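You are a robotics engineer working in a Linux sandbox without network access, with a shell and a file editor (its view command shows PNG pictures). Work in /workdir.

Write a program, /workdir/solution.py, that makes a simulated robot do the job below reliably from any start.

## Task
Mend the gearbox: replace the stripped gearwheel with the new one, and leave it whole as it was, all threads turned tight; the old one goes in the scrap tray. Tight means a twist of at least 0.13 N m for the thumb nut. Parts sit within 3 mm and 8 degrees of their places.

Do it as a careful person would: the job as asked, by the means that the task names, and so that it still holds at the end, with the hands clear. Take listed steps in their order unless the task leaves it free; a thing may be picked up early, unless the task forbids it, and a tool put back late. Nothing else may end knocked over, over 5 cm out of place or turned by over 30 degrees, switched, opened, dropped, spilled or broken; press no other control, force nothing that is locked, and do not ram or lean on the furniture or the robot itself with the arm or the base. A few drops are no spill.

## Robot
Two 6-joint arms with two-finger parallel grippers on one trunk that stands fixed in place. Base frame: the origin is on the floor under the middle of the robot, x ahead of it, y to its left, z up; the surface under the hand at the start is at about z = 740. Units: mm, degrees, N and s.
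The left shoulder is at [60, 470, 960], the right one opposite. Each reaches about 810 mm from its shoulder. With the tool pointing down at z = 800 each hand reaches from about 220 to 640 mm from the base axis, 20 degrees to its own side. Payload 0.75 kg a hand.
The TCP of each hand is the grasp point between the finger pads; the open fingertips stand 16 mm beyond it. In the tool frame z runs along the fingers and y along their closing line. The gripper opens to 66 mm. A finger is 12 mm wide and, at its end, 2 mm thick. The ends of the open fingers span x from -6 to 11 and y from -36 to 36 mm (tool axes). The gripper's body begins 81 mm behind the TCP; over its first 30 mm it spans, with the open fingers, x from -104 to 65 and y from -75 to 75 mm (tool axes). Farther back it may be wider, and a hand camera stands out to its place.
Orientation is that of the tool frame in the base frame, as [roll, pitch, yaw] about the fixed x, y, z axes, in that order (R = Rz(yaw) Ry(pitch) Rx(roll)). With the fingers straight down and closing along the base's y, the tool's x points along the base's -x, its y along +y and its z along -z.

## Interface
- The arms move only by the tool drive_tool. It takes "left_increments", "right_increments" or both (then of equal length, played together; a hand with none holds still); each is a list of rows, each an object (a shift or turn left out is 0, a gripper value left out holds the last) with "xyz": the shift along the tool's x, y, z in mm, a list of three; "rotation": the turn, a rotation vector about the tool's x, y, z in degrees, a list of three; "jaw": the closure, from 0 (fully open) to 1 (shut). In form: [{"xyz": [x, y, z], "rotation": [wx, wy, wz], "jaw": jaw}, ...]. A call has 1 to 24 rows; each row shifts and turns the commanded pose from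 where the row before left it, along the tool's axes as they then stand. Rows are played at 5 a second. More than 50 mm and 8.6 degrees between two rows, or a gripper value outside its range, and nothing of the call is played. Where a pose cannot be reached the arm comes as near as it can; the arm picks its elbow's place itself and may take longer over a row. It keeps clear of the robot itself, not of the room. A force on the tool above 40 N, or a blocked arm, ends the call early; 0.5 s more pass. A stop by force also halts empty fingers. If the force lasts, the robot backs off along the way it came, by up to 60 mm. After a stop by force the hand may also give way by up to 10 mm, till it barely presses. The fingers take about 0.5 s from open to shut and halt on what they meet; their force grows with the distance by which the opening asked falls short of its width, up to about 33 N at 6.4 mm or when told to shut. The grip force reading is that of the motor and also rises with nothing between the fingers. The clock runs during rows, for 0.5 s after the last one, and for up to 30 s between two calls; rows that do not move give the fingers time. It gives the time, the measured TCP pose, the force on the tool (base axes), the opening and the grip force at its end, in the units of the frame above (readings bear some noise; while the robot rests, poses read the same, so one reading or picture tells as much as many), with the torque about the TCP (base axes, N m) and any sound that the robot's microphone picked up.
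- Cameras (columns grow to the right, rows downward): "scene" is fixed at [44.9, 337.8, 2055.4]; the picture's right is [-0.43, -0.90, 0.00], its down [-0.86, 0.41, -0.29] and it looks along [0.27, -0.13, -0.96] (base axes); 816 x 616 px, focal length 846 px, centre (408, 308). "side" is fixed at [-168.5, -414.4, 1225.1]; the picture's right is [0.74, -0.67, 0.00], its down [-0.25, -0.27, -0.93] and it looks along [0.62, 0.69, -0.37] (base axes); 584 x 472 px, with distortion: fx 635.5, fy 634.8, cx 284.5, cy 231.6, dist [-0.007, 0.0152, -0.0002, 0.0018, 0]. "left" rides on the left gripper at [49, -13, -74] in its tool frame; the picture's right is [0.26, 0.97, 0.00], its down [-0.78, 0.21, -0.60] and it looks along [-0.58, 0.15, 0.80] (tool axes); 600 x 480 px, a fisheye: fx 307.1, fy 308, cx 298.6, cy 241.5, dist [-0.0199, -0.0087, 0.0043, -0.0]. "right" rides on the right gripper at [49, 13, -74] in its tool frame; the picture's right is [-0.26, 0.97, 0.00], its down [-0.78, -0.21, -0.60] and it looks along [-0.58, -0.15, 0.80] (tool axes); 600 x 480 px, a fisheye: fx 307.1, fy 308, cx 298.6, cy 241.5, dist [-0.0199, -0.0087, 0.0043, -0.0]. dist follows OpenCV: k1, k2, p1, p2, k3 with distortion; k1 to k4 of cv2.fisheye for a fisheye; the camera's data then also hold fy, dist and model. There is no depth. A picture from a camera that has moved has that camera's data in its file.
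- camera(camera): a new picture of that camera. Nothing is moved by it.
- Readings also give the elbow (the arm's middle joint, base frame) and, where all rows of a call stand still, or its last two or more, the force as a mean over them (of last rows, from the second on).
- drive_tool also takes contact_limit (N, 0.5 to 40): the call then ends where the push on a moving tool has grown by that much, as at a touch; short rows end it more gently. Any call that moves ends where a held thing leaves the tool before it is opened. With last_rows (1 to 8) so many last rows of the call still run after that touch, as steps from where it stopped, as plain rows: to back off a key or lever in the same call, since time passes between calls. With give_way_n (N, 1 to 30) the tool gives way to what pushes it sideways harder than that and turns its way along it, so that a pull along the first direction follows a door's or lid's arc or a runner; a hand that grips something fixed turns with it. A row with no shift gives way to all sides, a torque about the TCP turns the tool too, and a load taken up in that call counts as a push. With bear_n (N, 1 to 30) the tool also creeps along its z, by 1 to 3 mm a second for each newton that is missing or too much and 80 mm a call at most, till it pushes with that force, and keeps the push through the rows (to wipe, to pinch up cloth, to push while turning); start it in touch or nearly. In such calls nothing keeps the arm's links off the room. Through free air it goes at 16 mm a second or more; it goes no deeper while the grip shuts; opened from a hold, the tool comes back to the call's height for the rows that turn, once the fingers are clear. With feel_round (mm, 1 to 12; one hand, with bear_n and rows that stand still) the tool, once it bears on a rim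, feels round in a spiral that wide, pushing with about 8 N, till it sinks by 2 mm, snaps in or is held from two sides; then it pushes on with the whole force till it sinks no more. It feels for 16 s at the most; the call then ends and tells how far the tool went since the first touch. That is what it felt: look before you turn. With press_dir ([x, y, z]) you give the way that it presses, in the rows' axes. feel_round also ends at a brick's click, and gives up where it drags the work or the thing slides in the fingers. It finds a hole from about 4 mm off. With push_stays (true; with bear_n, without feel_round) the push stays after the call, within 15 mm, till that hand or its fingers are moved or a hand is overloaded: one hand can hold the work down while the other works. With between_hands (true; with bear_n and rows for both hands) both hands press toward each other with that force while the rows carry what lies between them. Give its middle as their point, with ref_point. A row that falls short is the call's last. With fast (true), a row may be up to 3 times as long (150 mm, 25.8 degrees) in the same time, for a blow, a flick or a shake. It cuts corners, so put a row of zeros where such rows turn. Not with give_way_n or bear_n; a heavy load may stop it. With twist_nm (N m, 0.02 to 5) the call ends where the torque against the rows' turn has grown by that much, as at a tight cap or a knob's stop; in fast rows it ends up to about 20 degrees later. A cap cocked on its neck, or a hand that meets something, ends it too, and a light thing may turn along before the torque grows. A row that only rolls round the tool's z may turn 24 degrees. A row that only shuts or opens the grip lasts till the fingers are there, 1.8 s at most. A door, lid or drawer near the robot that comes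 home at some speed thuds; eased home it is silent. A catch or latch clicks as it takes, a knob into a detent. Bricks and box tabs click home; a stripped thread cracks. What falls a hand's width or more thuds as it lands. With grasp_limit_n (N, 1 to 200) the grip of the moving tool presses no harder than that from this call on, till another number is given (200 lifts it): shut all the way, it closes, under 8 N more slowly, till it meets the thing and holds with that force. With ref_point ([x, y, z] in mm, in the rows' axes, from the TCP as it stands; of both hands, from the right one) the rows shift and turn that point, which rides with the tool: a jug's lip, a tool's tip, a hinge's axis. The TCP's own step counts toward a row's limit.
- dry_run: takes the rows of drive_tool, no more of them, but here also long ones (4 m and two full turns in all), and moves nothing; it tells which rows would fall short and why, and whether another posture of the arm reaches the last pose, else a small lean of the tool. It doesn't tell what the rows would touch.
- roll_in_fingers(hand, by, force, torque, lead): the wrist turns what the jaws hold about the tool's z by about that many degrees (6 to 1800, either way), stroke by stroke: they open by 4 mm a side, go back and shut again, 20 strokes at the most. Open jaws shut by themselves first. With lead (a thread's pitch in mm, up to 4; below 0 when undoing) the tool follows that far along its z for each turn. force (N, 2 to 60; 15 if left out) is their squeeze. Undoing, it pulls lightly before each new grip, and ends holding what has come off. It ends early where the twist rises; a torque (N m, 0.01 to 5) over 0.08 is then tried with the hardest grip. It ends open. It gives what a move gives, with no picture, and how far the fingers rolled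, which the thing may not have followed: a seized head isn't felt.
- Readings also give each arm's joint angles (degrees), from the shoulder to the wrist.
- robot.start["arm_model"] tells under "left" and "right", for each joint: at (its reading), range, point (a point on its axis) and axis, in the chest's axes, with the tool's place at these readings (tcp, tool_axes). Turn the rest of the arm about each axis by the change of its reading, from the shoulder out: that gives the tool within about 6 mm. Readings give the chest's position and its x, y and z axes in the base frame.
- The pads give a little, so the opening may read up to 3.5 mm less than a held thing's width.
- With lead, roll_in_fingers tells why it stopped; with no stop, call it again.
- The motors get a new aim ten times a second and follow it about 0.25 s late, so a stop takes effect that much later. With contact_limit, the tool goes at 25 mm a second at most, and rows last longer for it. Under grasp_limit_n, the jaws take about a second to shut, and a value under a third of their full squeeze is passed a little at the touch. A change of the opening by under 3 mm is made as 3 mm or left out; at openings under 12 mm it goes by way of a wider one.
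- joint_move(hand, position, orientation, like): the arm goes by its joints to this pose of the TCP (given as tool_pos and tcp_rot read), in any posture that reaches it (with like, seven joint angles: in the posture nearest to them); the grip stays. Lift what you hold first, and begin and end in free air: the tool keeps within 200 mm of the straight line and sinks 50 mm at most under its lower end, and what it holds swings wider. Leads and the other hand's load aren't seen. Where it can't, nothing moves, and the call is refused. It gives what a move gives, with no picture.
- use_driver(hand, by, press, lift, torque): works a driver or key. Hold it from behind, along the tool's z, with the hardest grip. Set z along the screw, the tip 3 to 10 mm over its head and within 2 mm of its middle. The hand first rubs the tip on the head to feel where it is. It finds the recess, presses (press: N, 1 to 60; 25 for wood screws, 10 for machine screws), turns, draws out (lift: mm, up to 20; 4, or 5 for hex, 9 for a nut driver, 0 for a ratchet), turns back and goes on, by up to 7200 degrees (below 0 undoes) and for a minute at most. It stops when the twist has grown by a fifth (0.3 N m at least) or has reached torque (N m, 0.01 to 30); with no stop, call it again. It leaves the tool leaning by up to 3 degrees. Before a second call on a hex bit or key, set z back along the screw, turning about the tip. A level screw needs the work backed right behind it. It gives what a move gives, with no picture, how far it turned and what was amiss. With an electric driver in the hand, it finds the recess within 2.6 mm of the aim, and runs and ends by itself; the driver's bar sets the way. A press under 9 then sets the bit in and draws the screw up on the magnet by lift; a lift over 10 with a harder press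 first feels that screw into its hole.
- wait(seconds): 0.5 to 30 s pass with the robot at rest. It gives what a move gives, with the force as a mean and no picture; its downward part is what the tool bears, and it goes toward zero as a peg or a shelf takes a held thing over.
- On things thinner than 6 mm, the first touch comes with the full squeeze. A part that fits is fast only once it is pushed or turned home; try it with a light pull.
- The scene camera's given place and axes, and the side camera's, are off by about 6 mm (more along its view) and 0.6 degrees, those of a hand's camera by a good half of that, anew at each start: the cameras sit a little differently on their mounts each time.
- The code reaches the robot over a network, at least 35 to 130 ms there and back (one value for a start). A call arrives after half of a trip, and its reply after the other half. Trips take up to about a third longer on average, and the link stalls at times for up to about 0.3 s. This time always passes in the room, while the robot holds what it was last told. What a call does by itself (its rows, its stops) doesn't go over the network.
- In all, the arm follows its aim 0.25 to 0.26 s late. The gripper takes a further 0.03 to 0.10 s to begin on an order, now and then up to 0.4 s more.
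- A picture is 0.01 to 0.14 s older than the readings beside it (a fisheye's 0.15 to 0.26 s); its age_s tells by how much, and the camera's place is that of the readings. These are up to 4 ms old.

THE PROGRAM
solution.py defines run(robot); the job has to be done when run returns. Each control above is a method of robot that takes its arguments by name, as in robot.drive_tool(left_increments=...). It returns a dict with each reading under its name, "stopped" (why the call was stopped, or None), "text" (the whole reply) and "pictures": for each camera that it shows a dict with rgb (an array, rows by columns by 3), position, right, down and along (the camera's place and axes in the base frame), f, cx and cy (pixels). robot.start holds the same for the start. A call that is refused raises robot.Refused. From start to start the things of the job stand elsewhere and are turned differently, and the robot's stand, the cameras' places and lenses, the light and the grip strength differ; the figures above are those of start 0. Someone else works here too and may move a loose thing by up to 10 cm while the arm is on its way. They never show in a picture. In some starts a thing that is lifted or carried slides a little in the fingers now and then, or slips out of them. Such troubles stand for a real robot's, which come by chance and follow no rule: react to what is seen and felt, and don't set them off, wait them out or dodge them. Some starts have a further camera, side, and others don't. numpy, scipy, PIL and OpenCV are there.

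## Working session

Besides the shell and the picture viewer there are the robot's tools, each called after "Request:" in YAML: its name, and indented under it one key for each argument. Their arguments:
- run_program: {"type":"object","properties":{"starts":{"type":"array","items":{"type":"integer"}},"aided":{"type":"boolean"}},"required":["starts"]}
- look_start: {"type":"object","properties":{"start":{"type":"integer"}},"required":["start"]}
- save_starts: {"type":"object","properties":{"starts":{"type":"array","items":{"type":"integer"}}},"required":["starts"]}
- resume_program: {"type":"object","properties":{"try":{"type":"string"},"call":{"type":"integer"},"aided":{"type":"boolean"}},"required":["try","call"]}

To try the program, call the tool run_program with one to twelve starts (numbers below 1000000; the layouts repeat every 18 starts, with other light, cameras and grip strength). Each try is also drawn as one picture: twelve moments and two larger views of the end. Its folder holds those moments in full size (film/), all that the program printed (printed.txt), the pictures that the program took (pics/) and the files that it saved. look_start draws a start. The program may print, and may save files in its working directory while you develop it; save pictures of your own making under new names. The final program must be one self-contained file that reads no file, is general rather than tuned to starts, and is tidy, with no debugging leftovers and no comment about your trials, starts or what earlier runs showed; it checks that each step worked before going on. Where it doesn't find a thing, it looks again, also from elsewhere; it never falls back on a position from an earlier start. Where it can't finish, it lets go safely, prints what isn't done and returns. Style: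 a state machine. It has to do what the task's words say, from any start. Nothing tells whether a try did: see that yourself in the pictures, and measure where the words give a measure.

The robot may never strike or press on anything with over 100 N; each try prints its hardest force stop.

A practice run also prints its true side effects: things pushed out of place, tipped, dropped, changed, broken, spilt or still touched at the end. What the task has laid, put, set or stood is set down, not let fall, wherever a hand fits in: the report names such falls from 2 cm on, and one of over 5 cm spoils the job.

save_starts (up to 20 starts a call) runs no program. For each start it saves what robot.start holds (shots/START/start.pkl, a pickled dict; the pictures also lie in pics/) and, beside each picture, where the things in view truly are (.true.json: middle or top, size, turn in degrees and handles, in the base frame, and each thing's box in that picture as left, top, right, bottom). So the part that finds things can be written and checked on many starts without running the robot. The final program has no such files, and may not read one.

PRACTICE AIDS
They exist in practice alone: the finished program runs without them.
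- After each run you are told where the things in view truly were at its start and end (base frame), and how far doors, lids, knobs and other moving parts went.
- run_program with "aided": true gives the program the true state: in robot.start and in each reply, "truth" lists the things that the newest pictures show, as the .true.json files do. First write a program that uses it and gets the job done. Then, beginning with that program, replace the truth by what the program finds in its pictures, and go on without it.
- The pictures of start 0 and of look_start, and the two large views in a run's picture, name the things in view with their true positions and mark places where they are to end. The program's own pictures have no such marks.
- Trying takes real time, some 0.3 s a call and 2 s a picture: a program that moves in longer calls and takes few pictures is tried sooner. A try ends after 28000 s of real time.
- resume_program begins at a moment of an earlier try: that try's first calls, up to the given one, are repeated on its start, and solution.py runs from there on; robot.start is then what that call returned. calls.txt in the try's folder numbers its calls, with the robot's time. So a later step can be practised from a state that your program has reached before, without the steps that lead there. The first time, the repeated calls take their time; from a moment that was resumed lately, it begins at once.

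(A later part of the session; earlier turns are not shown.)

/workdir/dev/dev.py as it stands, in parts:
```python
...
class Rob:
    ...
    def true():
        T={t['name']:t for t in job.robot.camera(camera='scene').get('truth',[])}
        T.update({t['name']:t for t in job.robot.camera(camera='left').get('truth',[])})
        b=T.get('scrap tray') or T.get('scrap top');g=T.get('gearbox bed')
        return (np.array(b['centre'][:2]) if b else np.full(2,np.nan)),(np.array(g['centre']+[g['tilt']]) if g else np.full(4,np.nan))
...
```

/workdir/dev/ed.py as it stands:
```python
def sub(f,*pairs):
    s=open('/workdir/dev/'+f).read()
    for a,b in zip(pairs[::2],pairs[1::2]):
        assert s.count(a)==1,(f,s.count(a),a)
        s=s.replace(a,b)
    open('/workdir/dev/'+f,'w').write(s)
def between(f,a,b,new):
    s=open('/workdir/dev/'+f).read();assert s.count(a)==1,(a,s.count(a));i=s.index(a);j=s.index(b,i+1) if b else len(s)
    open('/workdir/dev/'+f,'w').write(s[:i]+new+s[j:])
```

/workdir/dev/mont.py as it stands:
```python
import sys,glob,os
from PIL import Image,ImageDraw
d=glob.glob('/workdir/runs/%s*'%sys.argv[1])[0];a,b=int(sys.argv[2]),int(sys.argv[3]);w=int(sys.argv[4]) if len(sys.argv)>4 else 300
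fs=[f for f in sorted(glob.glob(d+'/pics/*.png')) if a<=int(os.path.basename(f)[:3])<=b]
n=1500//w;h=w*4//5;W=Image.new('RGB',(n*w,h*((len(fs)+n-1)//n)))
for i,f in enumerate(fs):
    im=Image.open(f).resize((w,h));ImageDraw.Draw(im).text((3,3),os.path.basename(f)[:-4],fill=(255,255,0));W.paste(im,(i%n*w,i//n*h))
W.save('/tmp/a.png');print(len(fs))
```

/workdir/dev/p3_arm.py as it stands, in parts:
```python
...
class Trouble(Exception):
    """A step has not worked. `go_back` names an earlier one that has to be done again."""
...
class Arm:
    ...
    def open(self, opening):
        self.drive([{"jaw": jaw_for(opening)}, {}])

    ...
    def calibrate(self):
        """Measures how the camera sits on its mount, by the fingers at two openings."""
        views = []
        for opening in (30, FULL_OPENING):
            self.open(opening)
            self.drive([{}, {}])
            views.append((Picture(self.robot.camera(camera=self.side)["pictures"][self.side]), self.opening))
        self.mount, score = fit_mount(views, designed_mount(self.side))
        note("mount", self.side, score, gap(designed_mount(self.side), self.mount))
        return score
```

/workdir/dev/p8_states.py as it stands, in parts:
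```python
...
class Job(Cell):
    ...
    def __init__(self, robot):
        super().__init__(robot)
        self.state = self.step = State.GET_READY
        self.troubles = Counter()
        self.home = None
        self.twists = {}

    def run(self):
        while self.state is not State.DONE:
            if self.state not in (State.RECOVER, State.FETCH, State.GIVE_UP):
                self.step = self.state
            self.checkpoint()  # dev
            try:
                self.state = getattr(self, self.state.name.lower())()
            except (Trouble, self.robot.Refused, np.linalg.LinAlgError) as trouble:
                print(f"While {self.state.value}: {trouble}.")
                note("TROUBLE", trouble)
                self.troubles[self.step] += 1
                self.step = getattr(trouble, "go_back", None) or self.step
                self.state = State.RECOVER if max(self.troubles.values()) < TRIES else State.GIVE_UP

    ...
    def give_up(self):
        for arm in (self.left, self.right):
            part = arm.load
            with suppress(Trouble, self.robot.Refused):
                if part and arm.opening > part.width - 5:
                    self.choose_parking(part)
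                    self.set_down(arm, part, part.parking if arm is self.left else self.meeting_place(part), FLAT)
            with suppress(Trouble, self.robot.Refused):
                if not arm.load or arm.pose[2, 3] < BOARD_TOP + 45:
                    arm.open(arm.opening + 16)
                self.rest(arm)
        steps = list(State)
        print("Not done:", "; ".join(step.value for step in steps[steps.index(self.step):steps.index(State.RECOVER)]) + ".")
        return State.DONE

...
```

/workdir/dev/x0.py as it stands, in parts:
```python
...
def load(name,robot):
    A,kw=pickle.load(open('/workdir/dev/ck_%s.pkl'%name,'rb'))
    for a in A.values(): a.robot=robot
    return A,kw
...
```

```bash
cd /workdir/dev; python - <<'E'
from ed import *
sub('p8_states.py',
"        self.troubles = Counter()\n","        self.setbacks = Trouble, robot.Refused, ValueError, cv2.error\n        self.troubles = Counter()\n",
"            except (Trouble, self.robot.Refused, np.linalg.LinAlgError) as trouble:\n","            except self.setbacks as trouble:\n")
s=open('p8_states.py').read().replace("with suppress(Trouble, self.robot.Refused):","with suppress(*self.setbacks):");open('p8_states.py','w').write(s)
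sub('p3_arm.py',
'''self.mount))
        return score''','''self.mount))
        if score < 0.6:
            raise Trouble(f"the {self.side} hand's camera does not make out its fingers")''')
E
python build.py; diff cand_052.py /workdir/solution.py; python -c "
import numpy as np; print(issubclass(np.linalg.LinAlgError, ValueError))"; python -m pyflakes /workdir/solution.py 2>&1 | head; cp /workdir/solution.py cand_054.py; mkdir -p old/v054; cp p[1-8]_*.py old/v054/
```

```text
/workdir/solution.py 2036 lines
725c725,726
<         return score
---
>         if score < 0.6:
>             raise Trouble(f"the {self.side} hand's camera does not make out its fingers")
1694a1696
>         self.setbacks = Trouble, robot.Refused, ValueError, cv2.error
1705c1707
<             except (Trouble, self.robot.Refused, np.linalg.LinAlgError) as trouble:
---
>             except self.setbacks as trouble:
1863c1865
<             with suppress(Trouble, self.robot.Refused):
---
>             with suppress(*self.setbacks):
1867c1869
<             with suppress(Trouble, self.robot.Refused):
---
>             with suppress(*self.setbacks):
True
python3.13: No module named pyflakes
```

Request:
run_program:
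  starts: [127,128,129,130,131,132,133,134,135,136,137,138]

```text
start 127: the program ran to its end; ended at 979 s after 595 calls; force stops 0; side effects: none; picture: runs/054_start127/film.png
truly, at the start (base frame, mm): gearbox bed middle [343.0, 23.0, 799.0], turned -62.0 degrees; idler gear middle [335.0, 38.0, 809.0], turned -62.0 degrees; gearwheel middle [495.0, 170.0, 753.0], turned -170.0 degrees; bearing bar middle [343.0, 23.0, 831.0], turned -62.0 degrees; thumb nut middle [314.0, 78.0, 843.0], turned -62.0 degrees; thumb nut middle [372.0, -32.0, 843.0], turned -62.0 degrees; stripped gearwheel middle [351.0, 8.0, 817.0], turned -62.0 degrees; scrap top [419.0, -137.0, 753.0], turned -113.0 degrees; scrap tray middle [419.0, -137.0, 760.0], turned -113.0 degrees; gearbox work board middle [389.0, 4.0, 744.0], turned -78.0 degrees; gearbox leaflet middle [719.0, -9.0, 873.0], turned -91.0 degrees
truly, at the end (base frame, mm): gearbox bed middle [346.0, 27.0, 799.0], turned -62.0 degrees; idler gear middle [338.0, 41.0, 809.0], turned -62.0 degrees; gearwheel middle [354.0, 11.0, 817.0], turned -57.0 degrees; bearing bar middle [346.0, 26.0, 831.0], turned -62.0 degrees; thumb nut middle [317.0, 81.0, 843.0], turned -128.0 degrees; thumb nut middle [375.0, -28.0, 843.0], turned 0.0 degrees; stripped gearwheel middle [421.0, -138.0, 761.0], turned -127.0 degrees; scrap top [419.0, -138.0, 753.0], turned -113.0 degrees; blue club t-shirt middle [514.0, -465.0, 775.0], its own corners (two of the hem, then the upper outer ends) [[538.0, -525.0, 741.0], [491.0, -474.0, 741.0], [525.0, -359.0, 741.0], [553.0, -440.0, 741.0]], the middle of its top edge [536.0, -449.0, 817.0], 17% lying open; scrap tray middle [419.0, -138.0, 760.0],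 turned -113.0 degrees
The gearbox is mended, its nuts tightened to 0.25 and 0.26 N m; the stripped gearwheel is in the scrap tray.

start 128: the program ran to its end; ended at 952 s after 599 calls; force stops 0; side effects: none; picture: runs/054_start128/film.png
truly, at the start (base frame, mm): gearbox bed middle [351.0, 24.0, 799.0], turned -75.0 degrees; idler gear middle [346.0, 41.0, 809.0], turned -75.0 degrees; gearwheel middle [490.0, 141.0, 757.0], turned -158.0 degrees; bearing bar middle [351.0, 24.0, 831.0], turned -75.0 degrees; thumb nut middle [334.0, 84.0, 843.0], turned -75.0 degrees; thumb nut middle [367.0, -35.0, 843.0], turned -75.0 degrees; stripped gearwheel middle [355.0, 8.0, 817.0], turned -75.0 degrees; scrap top [417.0, -156.0, 753.0], turned -91.0 degrees; scrap tray middle [417.0, -156.0, 760.0], turned -91.0 degrees; gearbox work board middle [381.0, 13.0, 744.0], turned -91.0 degrees; gearbox leaflet middle [665.0, 92.0, 873.0], turned -95.0 degrees; blue club t-shirt middle [464.0, -465.0, 775.0], its own corners (two of the hem, then the upper outer ends) [[488.0, -525.0, 741.0], [441.0, -474.0, 741.0], [475.0, -359.0, 741.0], [503.0, -440.0, 741.0]], the middle of its top edge [486.0, -449.0, 817.0], 17% lying open
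truly, at the end (base frame, mm): gearbox bed middle [348.0, 28.0, 799.0], turned -75.0 degrees; idler gear middle [344.0, 44.0, 809.0], turned -75.0 degrees; gearwheel middle [353.0, 12.0, 817.0], turned -132.0 degrees; bearing bar middle [348.0, 28.0, 831.0], turned -75.0 degrees; thumb nut middle [332.0, 88.0, 843.0], turned -124.0 degrees; thumb nut middle [365.0, -32.0, 843.0], turned -147.0 degrees; stripped gearwheel middle [418.0, -160.0, 761.0], turned -97.0 degrees; scrap top [421.0, -158.0, 753.0], turned -91.0 degrees; blue club t-shirt middle [464.0, -465.0, 775.0], its own corners (two of the hem, then the upper outer ends) [[488.0, -525.0, 741.0], [441.0, -474.0, 741.0], [475.0, -359.0, 741.0], [503.0, -440.0, 741.0]], the middle of its top edge [486.0, -449.0, 817.0], 17% lying open; scrap tray middle [421.0, -158.0, 760.0], turned -91.0 degrees; tape measure middle [650.0, 554.0, 773.0], turned -115.0 degrees
The gearbox is mended, its nuts tightened to 0.21 and 0.22 N m; the stripped gearwheel is in the scrap tray.

start 129: the program ran to its end; ended at 903 s after 559 calls; force stops 0; side effects: none; picture: runs/054_start129/film.png
truly, at the start (base frame, mm): gearbox bed middle [337.0, 58.0, 799.0], turned -82.0 degrees; idler gear middle [335.0, 75.0, 809.0], turned -82.0 degrees; gearwheel middle [460.0, 145.0, 757.0], turned 149.0 degrees; bearing bar middle [337.0, 58.0, 831.0], turned -82.0 degrees; thumb nut middle [329.0, 120.0, 843.0], turned -82.0 degrees; thumb nut middle [346.0, -3.0, 843.0], turned -82.0 degrees; stripped gearwheel middle [340.0, 42.0, 817.0], turned -82.0 degrees; scrap top [417.0, -159.0, 753.0], turned 156.0 degrees; scrap tray middle [417.0, -159.0, 760.0], turned 156.0 degrees; gearbox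 work board middle [391.0, -10.0, 744.0], turned -82.0 degrees; gearbox leaflet middle [702.0, 39.0, 873.0], turned -95.0 degrees
truly, at the end (base frame, mm): gearbox bed middle [336.0, 59.0, 799.0], turned -83.0 degrees; idler gear middle [333.0, 76.0, 809.0], turned -83.0 degrees; gearwheel middle [338.0, 42.0, 817.0], turned 161.0 degrees; bearing bar middle [336.0, 59.0, 831.0], turned -83.0 degrees; thumb nut middle [328.0, 121.0, 843.0], turned -81.0 degrees; thumb nut middle [344.0, -2.0, 843.0], turned 166.0 degrees; stripped gearwheel middle [417.0, -161.0, 761.0], turned -120.0 degrees; scrap top [417.0, -158.0, 753.0], turned 156.0 degrees; blue club t-shirt middle [464.0, -465.0, 775.0], its own corners (two of the hem, then the upper outer ends) [[488.0, -525.0, 741.0], [441.0, -474.0, 741.0], [475.0, -359.0, 741.0], [503.0, -440.0, 741.0]], the middle of its top edge [486.0, -449.0, 817.0], 17% lying open; scrap tray middle [417.0, -158.0, 760.0], turned 156.0 degrees; tape measure middle [650.0, 554.0, 773.0], turned -115.0 degrees
The gearbox is mended, its nuts tightened to 0.23 and 0.26 N m; the stripped gearwheel is in the scrap tray.

start 130: the program ran to its end; ended at 961 s after 626 calls; force stops 0; side effects: none; picture: runs/054_start130/film.png
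truly, at the start (base frame, mm): gearbox bed middle [390.0, 69.0, 799.0], turned -71.0 degrees; idler gear middle [385.0, 85.0, 809.0], turned -71.0 degrees; gearwheel middle [512.0, 254.0, 757.0], turned -129.0 degrees; bearing bar middle [390.0, 69.0, 831.0], turned -71.0 degrees; thumb nut middle [371.0, 128.0, 843.0], turned -71.0 degrees; thumb nut middle [410.0, 10.0, 843.0], turned -71.0 degrees; stripped gearwheel middle [396.0, 53.0, 817.0], turned -71.0 degrees; scrap top [479.0, -106.0, 753.0], turned -83.0 degrees; scrap tray middle [479.0, -106.0, 760.0], turned -83.0 degrees; gearbox work board middle [419.0, 56.0, 744.0], turned -83.0 degrees
truly, at the end (base frame, mm): gearbox bed middle [388.0, 71.0, 799.0], turned -71.0 degrees; idler gear middle [383.0, 87.0, 809.0], turned -72.0 degrees; gearwheel middle [393.0, 55.0, 817.0], turned -109.0 degrees; bearing bar middle [388.0, 71.0, 831.0], turned -71.0 degrees; thumb nut middle [368.0, 130.0, 843.0], turned -151.0 degrees; thumb nut middle [408.0, 12.0, 843.0], turned -113.0 degrees; stripped gearwheel middle [474.0, -107.0, 761.0], turned -121.0 degrees; scrap top [479.0, -106.0, 753.0], turned -83.0 degrees; blue club t-shirt middle [564.0, -465.0, 775.0], its own corners (two of the hem, then the upper outer ends) [[588.0, -525.0, 741.0], [541.0, -474.0, 741.0], [575.0, -359.0, 741.0], [603.0, -440.0, 741.0]], the middle of its top edge [586.0, -449.0, 817.0], 17% lying open
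The gearbox is mended, its nuts tightened to 0.22 and 0.27 N m; the stripped gearwheel is in the scrap tray.

start 131: the program ran to its end; ended at 1132 s after 690 calls; force stops 0; side effects: none; picture: runs/054_start131/film.png
truly, at the start (base frame, mm): gearbox bed middle [422.0, 57.0, 799.0], turned -128.0 degrees; idler gear middle [433.0, 71.0, 809.0], turned -128.0 degrees; gearwheel middle [489.0, 255.0, 757.0], turned -156.0 degrees; bearing bar middle [422.0, 57.0, 831.0], turned -128.0 degrees; thumb nut middle [460.0, 107.0, 843.0], turned -128.0 degrees; thumb nut middle [385.0, 8.0, 843.0], turned -128.0 degrees; stripped gearwheel middle [412.0, 44.0, 817.0], turned -128.0 degrees; scrap top [472.0, -118.0, 753.0], turned -108.0 degrees; gearbox work board middle [402.0, 26.0, 744.0], turned -90.0 degrees; scrap tray middle [472.0, -118.0, 760.0], turned -108.0 degrees; gearbox leaflet middle [653.0, 168.0, 873.0], turned -90.0 degrees
truly, at the end (base frame, mm): gearbox bed middle [419.0, 60.0, 799.0], turned -128.0 degrees; idler gear middle [430.0, 74.0, 809.0], turned -128.0 degrees; gearwheel middle [409.0, 47.0, 817.0], turned -104.0 degrees; bearing bar middle [419.0, 60.0, 831.0], turned -128.0 degrees; thumb nut middle [457.0, 109.0, 843.0], turned 69.0 degrees; thumb nut middle [382.0, 11.0, 843.0], turned 168.0 degrees; stripped gearwheel middle [470.0, -115.0, 761.0], turned 172.0 degrees; scrap top [473.0, -115.0, 753.0], turned -109.0 degrees; blue club t-shirt middle [464.0, -465.0, 775.0], its own corners (two of the hem, then the upper outer ends) [[488.0, -525.0, 741.0], [441.0, -474.0, 741.0], [475.0, -359.0, 741.0], [503.0, -440.0, 741.0]], the middle of its top edge [486.0, -449.0, 817.0], 17%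 lying open; tape measure middle [650.0, 554.0, 773.0], turned -115.0 degrees
The gearbox is mended, its nuts tightened to 0.22 and 0.24 N m; the stripped gearwheel is in the scrap tray.

start 132: the program ran to its end; ended at 1183 s after 739 calls; force stops 0; side effects: none; picture: runs/054_start132/film.png
truly, at the start (base frame, mm): gearbox bed middle [466.0, 35.0, 799.0], turned -96.0 degrees; idler gear middle [467.0, 52.0, 809.0], turned -96.0 degrees; gearwheel middle [356.0, 112.0, 757.0], turned -20.0 degrees; bearing bar middle [466.0, 35.0, 831.0], turned -96.0 degrees; thumb nut middle [472.0, 97.0, 843.0], turned -96.0 degrees; thumb nut middle [459.0, -26.0, 843.0], turned -96.0 degrees; stripped gearwheel middle [464.0, 18.0, 817.0], turned -96.0 degrees; scrap top [442.0, -119.0, 753.0], turned -114.0 degrees; scrap tray middle [442.0, -119.0, 760.0], turned -114.0 degrees; gearbox work board middle [426.0, 32.0, 744.0], turned -98.0 degrees; blue club t-shirt middle [564.0, -465.0, 775.0], its own corners (two of the hem, then the upper outer ends) [[588.0, -525.0, 741.0], [541.0, -474.0, 741.0], [575.0, -359.0, 741.0], [603.0, -440.0, 741.0]], the middle of its top edge [586.0, -449.0, 817.0], 17% lying open
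truly, at the end (base frame, mm): gearbox bed middle [457.0, 43.0, 799.0], turned -97.0 degrees; idler gear middle [459.0, 60.0, 809.0], turned -97.0 degrees; gearwheel middle [455.0, 26.0, 817.0], turned -28.0 degrees; bearing bar middle [457.0, 43.0, 831.0], turned -97.0 degrees; thumb nut middle [465.0, 105.0, 843.0], turned -134.0 degrees; thumb nut middle [449.0, -18.0, 843.0], turned 155.0 degrees; stripped gearwheel middle [448.0, -117.0, 761.0], turned -136.0 degrees; scrap top [444.0, -119.0, 753.0], turned -114.0 degrees; blue club t-shirt middle [564.0, -465.0, 775.0], its own corners (two of the hem, then the upper outer ends) [[588.0, -525.0, 741.0], [541.0, -474.0, 741.0], [575.0, -359.0, 741.0], [603.0, -440.0, 741.0]], the middle of its top edge [586.0, -449.0, 817.0], 17% lying open
While drawing the gearbox within reach: the left arm was stopped: stopped in row 7 (left hand): the held thing left the tool; the commanded pose is now the measured one.
While screwing the thumb nuts tight: the right thumb nut is not where it was.
The gearbox is mended, its nuts tightened to 0.24 and 0.23 N m; the stripped gearwheel is in the scrap tray.

start 133: the program ran to its end; ended at 855 s after 515 calls; force stops 0; side effects: none; picture: runs/054_start133/film.png
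truly, at the start (base frame, mm): gearbox bed middle [347.0, 99.0, 799.0], turned -55.0 degrees; idler gear middle [337.0, 113.0, 809.0], turned -55.0 degrees; gearwheel middle [501.0, 230.0, 757.0], turned -21.0 degrees; bearing bar middle [347.0, 99.0, 831.0], turned -55.0 degrees; thumb nut middle [311.0, 149.0, 843.0], turned -55.0 degrees; thumb nut middle [383.0, 48.0, 843.0], turned -55.0 degrees; stripped gearwheel middle [357.0, 85.0, 817.0], turned -55.0 degrees; scrap top [341.0, -84.0, 753.0], turned 92.0 degrees; scrap tray middle [341.0, -84.0, 760.0], turned 92.0 degrees; gearbox work board middle [352.0, 70.0, 744.0], turned -101.0 degrees; gearbox leaflet middle [695.0, 15.0, 873.0], turned -96.0 degrees
truly, at the end (base frame, mm): gearbox bed middle [341.0, 108.0, 799.0], turned -60.0 degrees; idler gear middle [332.0, 123.0, 809.0], turned -60.0 degrees; gearwheel middle [349.0, 94.0, 817.0], turned 25.0 degrees; bearing bar middle [341.0, 109.0, 831.0], turned -60.0 degrees; thumb nut middle [309.0, 162.0, 843.0], turned -143.0 degrees; thumb nut middle [372.0, 55.0, 843.0], turned 64.0 degrees; stripped gearwheel middle [333.0, -72.0, 761.0], turned -66.0 degrees; scrap top [341.0, -84.0, 753.0], turned 92.0 degrees; blue club t-shirt middle [464.0, -465.0, 775.0], its own corners (two of the hem, then the upper outer ends) [[489.0, -525.0, 741.0], [441.0, -474.0, 741.0], [475.0, -359.0, 741.0], [503.0, -440.0, 741.0]], the middle of its top edge [486.0, -449.0, 817.0], 17% lying open; tape measure middle [650.0, 554.0, 773.0], turned -115.0 degrees
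The gearbox is mended, its nuts tightened to 0.23 and 0.26 N m; the stripped gearwheel is in the scrap tray.

start 134: the program ran to its end; ended at 1069 s after 674 calls; force stops 0; side effects: none; picture: runs/054_start134/film.png
truly, at the start (base frame, mm): gearbox bed middle [427.0, 67.0, 799.0], turned -89.0 degrees; idler gear middle [427.0, 84.0, 809.0], turned -89.0 degrees; gearwheel middle [412.0, 219.0, 757.0], turned -49.0 degrees; bearing bar middle [427.0, 67.0, 831.0], turned -89.0 degrees; thumb nut middle [426.0, 129.0, 843.0], turned -89.0 degrees; thumb nut middle [429.0, 5.0, 843.0], turned -89.0 degrees; stripped gearwheel middle [428.0, 50.0, 817.0], turned -89.0 degrees; scrap top [472.0, -92.0, 753.0], turned 166.0 degrees; scrap tray middle [472.0, -92.0, 760.0], turned 166.0 degrees; gearbox work board middle [430.0, 41.0, 744.0], turned -92.0 degrees; gearbox leaflet middle [722.0, 85.0, 873.0], turned -83.0 degrees; blue club t-shirt middle [514.0, -415.0, 775.0], its own corners (two of the hem, then the upper outer ends) [[539.0, -474.0, 741.0], [491.0, -424.0, 741.0], [525.0, -309.0, 741.0], [553.0, -390.0, 741.0]], the middle of its top edge [536.0, -399.0, 817.0], 17% lying open
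truly, at the end (base frame, mm): gearbox bed middle [423.0, 68.0, 799.0], turned -89.0 degrees; idler gear middle [422.0, 85.0, 809.0], turned -89.0 degrees; gearwheel middle [423.0, 51.0, 817.0], turned 123.0 degrees; bearing bar middle [423.0, 68.0, 831.0], turned -88.0 degrees; thumb nut middle [421.0, 130.0, 843.0], turned 159.0 degrees; thumb nut middle [424.0, 6.0, 843.0], turned -124.0 degrees; stripped gearwheel middle [471.0, -95.0, 761.0], turned -137.0 degrees; scrap top [473.0, -93.0, 753.0], turned 166.0 degrees; blue club t-shirt middle [514.0, -415.0, 775.0], its own corners (two of the hem, then the upper outer ends) [[539.0, -474.0, 741.0], [491.0, -424.0, 741.0], [525.0, -309.0, 741.0], [553.0, -390.0, 741.0]], the middle of its top edge [536.0, -399.0, 817.0], 17% lying open
While drawing the gearbox within reach: the new gearwheel is not where it was.
The gearbox is mended, its nuts tightened to 0.25 and 0.21 N m; the stripped gearwheel is in the scrap tray.

start 135: the program ran to its end; ended at 975 s after 574 calls; force stops 0; side effects: none; picture: runs/054_start135/film.png
truly, at the start (base frame, mm): gearbox bed middle [402.0, 69.0, 799.0], turned -81.0 degrees; idler gear middle [400.0, 86.0, 809.0], turned -81.0 degrees; gearwheel middle [550.0, 230.0, 757.0], turned 35.0 degrees; bearing bar middle [402.0, 69.0, 831.0], turned -81.0 degrees; thumb nut middle [393.0, 130.0, 843.0], turned -81.0 degrees; thumb nut middle [411.0, 8.0, 843.0], turned -81.0 degrees; stripped gearwheel middle [405.0, 52.0, 817.0], turned -81.0 degrees; scrap top [457.0, -85.0, 753.0], turned -96.0 degrees; scrap tray middle [457.0, -85.0, 760.0], turned -96.0 degrees; gearbox work board middle [434.0, 86.0, 744.0], turned -96.0 degrees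; gearbox leaflet middle [724.0, 116.0, 873.0], turned -82.0 degrees; tape measure middle [700.0, 604.0, 773.0], turned -115.0 degrees; blue club t-shirt middle [514.0, -415.0, 775.0], its own corners (two of the hem, then the upper outer ends) [[538.0, -475.0, 741.0], [491.0, -424.0, 741.0], [525.0, -309.0, 741.0], [553.0, -390.0, 741.0]], the middle of its top edge [536.0, -399.0, 817.0], 17% lying open; enamel mug middle [800.0, 514.0, 780.0], turned -40.0 degrees
truly, at the end (base frame, mm): gearbox bed middle [399.0, 67.0, 799.0], turned -82.0 degrees; idler gear middle [397.0, 84.0, 809.0], turned -82.0 degrees; gearwheel middle [402.0, 51.0, 817.0], turned 65.0 degrees; bearing bar middle [399.0, 67.0, 831.0], turned -82.0 degrees; thumb nut middle [390.0, 129.0, 843.0], turned 81.0 degrees; thumb nut middle [408.0, 6.0, 843.0], turned 132.0 degrees; stripped gearwheel middle [457.0, -84.0, 761.0], turned -124.0 degrees; scrap top [457.0, -85.0, 753.0], turned -96.0 degrees; blue club t-shirt middle [514.0, -415.0, 775.0], its own corners (two of the hem, then the upper outer ends) [[538.0, -475.0, 741.0], [491.0, -424.0, 741.0], [525.0, -309.0, 741.0], [553.0, -390.0, 741.0]], the middle of its top edge [536.0, -399.0, 817.0], 17% lying open
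The gearbox is mended, its nuts tightened to 0.22 and 0.22 N m; the stripped gearwheel is in the scrap tray.

start 136: the program ran to its end; ended at 998 s after 611 calls; force stops 0; side effects: none; picture: runs/054_start136/film.png
truly, at the start (base frame, mm): gearbox bed middle [412.0, 80.0, 799.0], turned -68.0 degrees; idler gear middle [406.0, 96.0, 809.0], turned -68.0 degrees; gearwheel middle [543.0, 60.0, 757.0], turned -173.0 degrees; bearing bar middle [412.0, 80.0, 831.0], turned -68.0 degrees; thumb nut middle [389.0, 138.0, 843.0], turned -68.0 degrees; thumb nut middle [435.0, 23.0, 843.0], turned -68.0 degrees; stripped gearwheel middle [419.0, 65.0, 817.0], turned -68.0 degrees; scrap top [448.0, -94.0, 753.0], turned 33.0 degrees; scrap tray middle [448.0, -94.0, 760.0], turned 33.0 degrees; gearbox work board middle [431.0, 47.0, 744.0], turned -95.0 degrees; blue club t-shirt middle [514.0, -415.0, 775.0], its own corners (two of the hem, then the upper outer ends) [[538.0, -475.0, 741.0], [491.0, -424.0, 741.0], [525.0, -309.0, 741.0], [553.0, -390.0, 741.0]], the middle of its top edge [536.0, -399.0, 817.0], 17% lying open
truly, at the end (base frame, mm): gearbox bed middle [409.0, 83.0, 799.0], turned -68.0 degrees; idler gear middle [403.0, 98.0, 809.0], turned -68.0 degrees; gearwheel middle [415.0, 67.0, 817.0], turned -169.0 degrees; bearing bar middle [409.0, 82.0, 831.0], turned -69.0 degrees; thumb nut middle [386.0, 140.0, 843.0], turned -173.0 degrees; thumb nut middle [432.0, 25.0, 843.0], turned 171.0 degrees; stripped gearwheel middle [449.0, -99.0, 761.0], turned -115.0 degrees; scrap top [449.0, -95.0, 753.0], turned 33.0 degrees; blue club t-shirt middle [514.0, -415.0, 775.0], its own corners (two of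 the hem, then the upper outer ends) [[538.0, -475.0, 741.0], [491.0, -424.0, 741.0], [525.0, -309.0, 741.0], [553.0, -390.0, 741.0]], the middle of its top edge [536.0, -399.0, 817.0], 17% lying open
The gearbox is mended, its nuts tightened to 0.24 and 0.26 N m; the stripped gearwheel is in the scrap tray.

start 137: the program ran to its end; ended at 1000 s after 623 calls; force stops 0; side effects: none; picture: runs/054_start137/film.png
truly, at the start (base frame, mm): gearbox bed middle [407.0, 74.0, 799.0], turned -104.0 degrees; idler gear middle [411.0, 91.0, 809.0], turned -104.0 degrees; gearwheel middle [510.0, 122.0, 757.0], turned -79.0 degrees; bearing bar middle [406.0, 74.0, 831.0], turned -104.0 degrees; thumb nut middle [422.0, 134.0, 843.0], turned -104.0 degrees; thumb nut middle [391.0, 14.0, 843.0], turned -104.0 degrees; stripped gearwheel middle [402.0, 58.0, 817.0], turned -104.0 degrees; scrap top [459.0, -111.0, 753.0], turned -93.0 degrees; scrap tray middle [459.0, -111.0, 760.0], turned -93.0 degrees; gearbox work board middle [428.0, 59.0, 744.0], turned -93.0 degrees; blue club t-shirt middle [514.0, -415.0, 775.0], its own corners (two of the hem, then the upper outer ends) [[538.0, -475.0, 741.0], [491.0, -424.0, 741.0], [525.0, -309.0, 741.0], [553.0, -390.0, 741.0]], the middle of its top edge [536.0, -399.0, 817.0], 17% lying open
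truly, at the end (base frame, mm): gearbox bed middle [403.0, 78.0, 799.0], turned -103.0 degrees; idler gear middle [407.0, 95.0, 809.0], turned -104.0 degrees; gearwheel middle [399.0, 62.0, 817.0], turned -78.0 degrees; bearing bar middle [403.0, 78.0, 831.0], turned -104.0 degrees; thumb nut middle [418.0, 139.0, 843.0], turned 49.0 degrees; thumb nut middle [389.0, 18.0, 843.0], turned 158.0 degrees; stripped gearwheel middle [458.0, -109.0, 761.0], turned -122.0 degrees; scrap top [460.0, -111.0, 753.0], turned -93.0 degrees; blue club t-shirt middle [514.0, -415.0, 775.0], its own corners (two of the hem, then the upper outer ends) [[538.0, -475.0, 741.0], [491.0, -424.0, 741.0], [525.0, -309.0, 741.0], [553.0, -390.0, 741.0]], the middle of its top edge [536.0, -399.0, 817.0], 17% lying open
The gearbox is mended, its nuts tightened to 0.22 and 0.25 N m; the stripped gearwheel is in the scrap tray.

start 138: the program ran to its end; ended at 956 s after 618 calls; force stops 0; side effects: none; picture: runs/054_start138/film.png
truly, at the start (base frame, mm): gearbox bed middle [384.0, 77.0, 799.0], turned -83.0 degrees; idler gear middle [382.0, 94.0, 809.0], turned -83.0 degrees; gearwheel middle [411.0, 267.0, 757.0], turned 91.0 degrees; bearing bar middle [384.0, 77.0, 831.0], turned -83.0 degrees; thumb nut middle [377.0, 139.0, 843.0], turned -83.0 degrees; thumb nut middle [392.0, 15.0, 843.0], turned -83.0 degrees; stripped gearwheel middle [386.0, 60.0, 817.0], turned -83.0 degrees; scrap top [398.0, -131.0, 753.0], turned -100.0 degrees; scrap tray middle [398.0, -131.0, 760.0], turned -100.0 degrees; gearbox work board middle [389.0, 42.0, 744.0], turned -100.0 degrees; gearbox leaflet middle [671.0, 192.0, 873.0], turned -90.0 degrees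; tape measure middle [650.0, 604.0, 773.0], turned -115.0 degrees
truly, at the end (base frame, mm): gearbox bed middle [380.0, 77.0, 799.0], turned -83.0 degrees; idler gear middle [379.0, 94.0, 809.0], turned -83.0 degrees; gearwheel middle [382.0, 60.0, 817.0], turned 47.0 degrees; bearing bar middle [380.0, 77.0, 831.0], turned -83.0 degrees; thumb nut middle [373.0, 138.0, 843.0], turned 99.0 degrees; thumb nut middle [388.0, 15.0, 843.0], turned -137.0 degrees; stripped gearwheel middle [397.0, -132.0, 761.0], turned -114.0 degrees; scrap top [399.0, -132.0, 753.0], turned -100.0 degrees; blue club t-shirt middle [464.0, -415.0, 775.0], its own corners (two of the hem, then the upper outer ends) [[488.0, -475.0, 741.0], [441.0, -424.0, 741.0], [475.0, -309.0, 741.0], [503.0, -390.0, 741.0]], the middle of its top edge [486.0, -399.0, 817.0], 17% lying open; scrap tray middle [399.0, -132.0, 760.0], turned -100.0 degrees; tape measure middle [650.0, 604.0, 773.0], turned -115.0 degrees
The gearbox is mended, its nuts tightened to 0.22 and 0.24 N m; the stripped gearwheel is in the scrap tray.
```

```bash
cd /workdir; ls runs/054_start132/film; ls shots | head -3; ls shots/0 shots/0/pics 2>/dev/null; python - <<'E'
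import json,glob
f=sorted(glob.glob('/workdir/shots/0/**/*scene*.true.json',recursive=True))
print(f)
j=json.load(open(f[0]))
print(json.dumps(j)[:3500])
E
```

```text
00_0s.png
01_35s.png
02_86s.png
03_123s.png
04_199s.png
05_277s.png
06_430s.png
07_594s.png
08_735s.png
09_860s.png
10_1061s.png
11_1183s.png
0
1
10
shots/0:
pics
start.pkl

shots/0/pics:
000_left.json
000_left.png
000_left.true.json
000_right.json
000_right.png
000_right.true.json
000_scene.json
000_scene.png
000_scene.true.json
000_side.json
000_side.png
000_side.true.json
['/workdir/shots/0/pics/000_scene.true.json']
{"time_s": 0.0, "things": [{"name": "gearbox bed", "centre": [357.0, 122.0, 799.0], "size": [156.0, 72.0, 101.0], "yaw": -65.0, "tilt": 0, "foot_top_z": [749.0, 850.0], "box": [399, 265, 495, 370]}, {"name": "idler gear", "centre": [350.0, 137.0, 809.0], "size": [43.0, 43.0, 21.0], "yaw": -65.0, "tilt": 0, "foot_top_z": [799.0, 820.0], "box": [427, 303, 457, 333]}, {"name": "gearwheel", "centre": [414.0, 327.0, 757.0], "size": [49.0, 49.0, 16.0], "yaw": 135.0, "tilt": 0, "foot_top_z": [749.0, 765.0], "box": [298, 325, 331, 359]}, {"name": "bearing bar", "centre": [357.0, 122.0, 831.0], "size": [146.0, 22.0, 10.0], "yaw": -65.0, "tilt": 0, "foot_top_z": [826.0, 836.0], "box": [414, 271, 485, 346]}, {"name": "thumb nut", "centre": [330.0, 178.0, 843.0], "size": [26.0, 26.0, 14.0], "yaw": -65.0, "tilt": 0, "foot_top_z": [836.0, 850.0], "box": [415, 324, 433, 343]}, {"name": "thumb nut", "centre": [383.0, 66.0, 843.0], "size": [26.0, 26.0, 14.0], "yaw": -65.0, "tilt": 0, "foot_top_z": [836.0, 850.0], "box": [467, 262, 485, 280]}, {"name": "stripped gearwheel", "centre": [364.0, 106.0, 817.0], "size": [49.0, 49.0, 16.0], "yaw": -65.0, "tilt": 0, "foot_top_z": [809.0, 825.0], "box": [439, 283, 473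, 316]}, {"name": "scrap", "top": [445.0, -42.0, 753.0], "size": [94.0, 94.0], "yaw": 149.0}, {"name": "scrap tray", "centre": [445.0, -42.0, 760.0], "size": [100.0, 100.0, 22.0], "yaw": 149.0, "tilt": 0, "foot_top_z": [749.0, 771.0], "box": [480, 196, 544, 261]}, {"name": "gearbox work board", "centre": [388.0, 107.0, 744.0], "size": [460.0, 240.0, 9.0], "yaw": -81.0, "tilt": 0, "foot_top_z": [740.0, 749.0], "box": [286, 168, 605, 443]}, {"name": "blue club t-shirt", "centre": [514.0, -415.0, 775.0], "corners": [[399.0, -385.0, 743.0], [565.0, -501.0, 799.0], [611.0, -417.0, 771.0], [496.0, -292.0, 745.0]], "top_z": 843.0, "own_corners": [[539.0, -474.0, 741.0], [491.0, -424.0, 741.0], [525.0, -309.0, 741.0], [553.0, -390.0, 741.0]], "lies_open": 0.17, "neck": [536.0, -399.0, 817.0], "box": [622, 43, 746, 150]}]}
```

View /workdir/runs/054_start132/film.png

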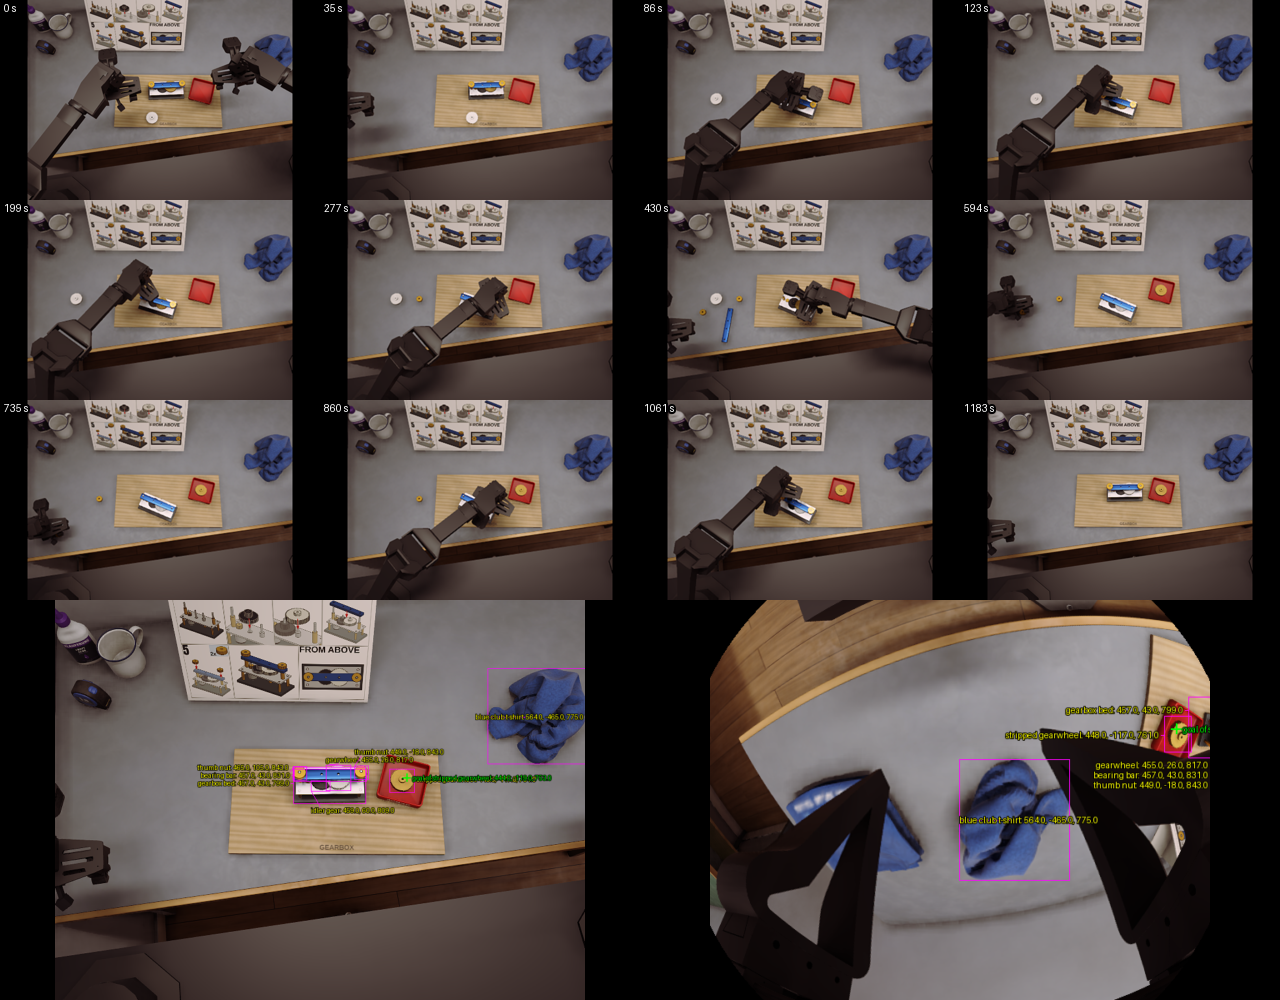

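View /workdir/start0/pics/000_scene.png

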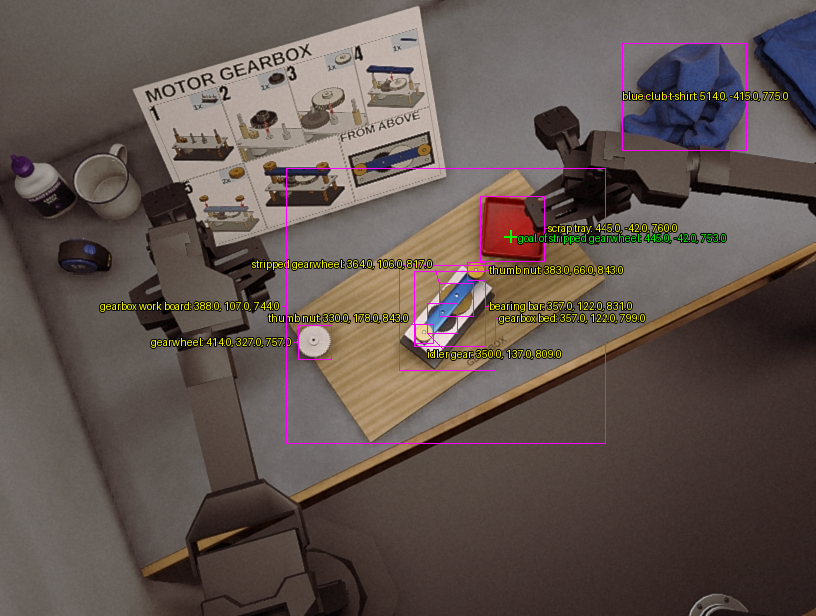

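```bash
cd /workdir; grep joint_move runs/054_start132/calls.txt; python dev/mont.py 054_start132 22 100 250
```

```text
1 0.8 s joint_move
9 9.4 s joint_move
43 61.0 s joint_move
18
```

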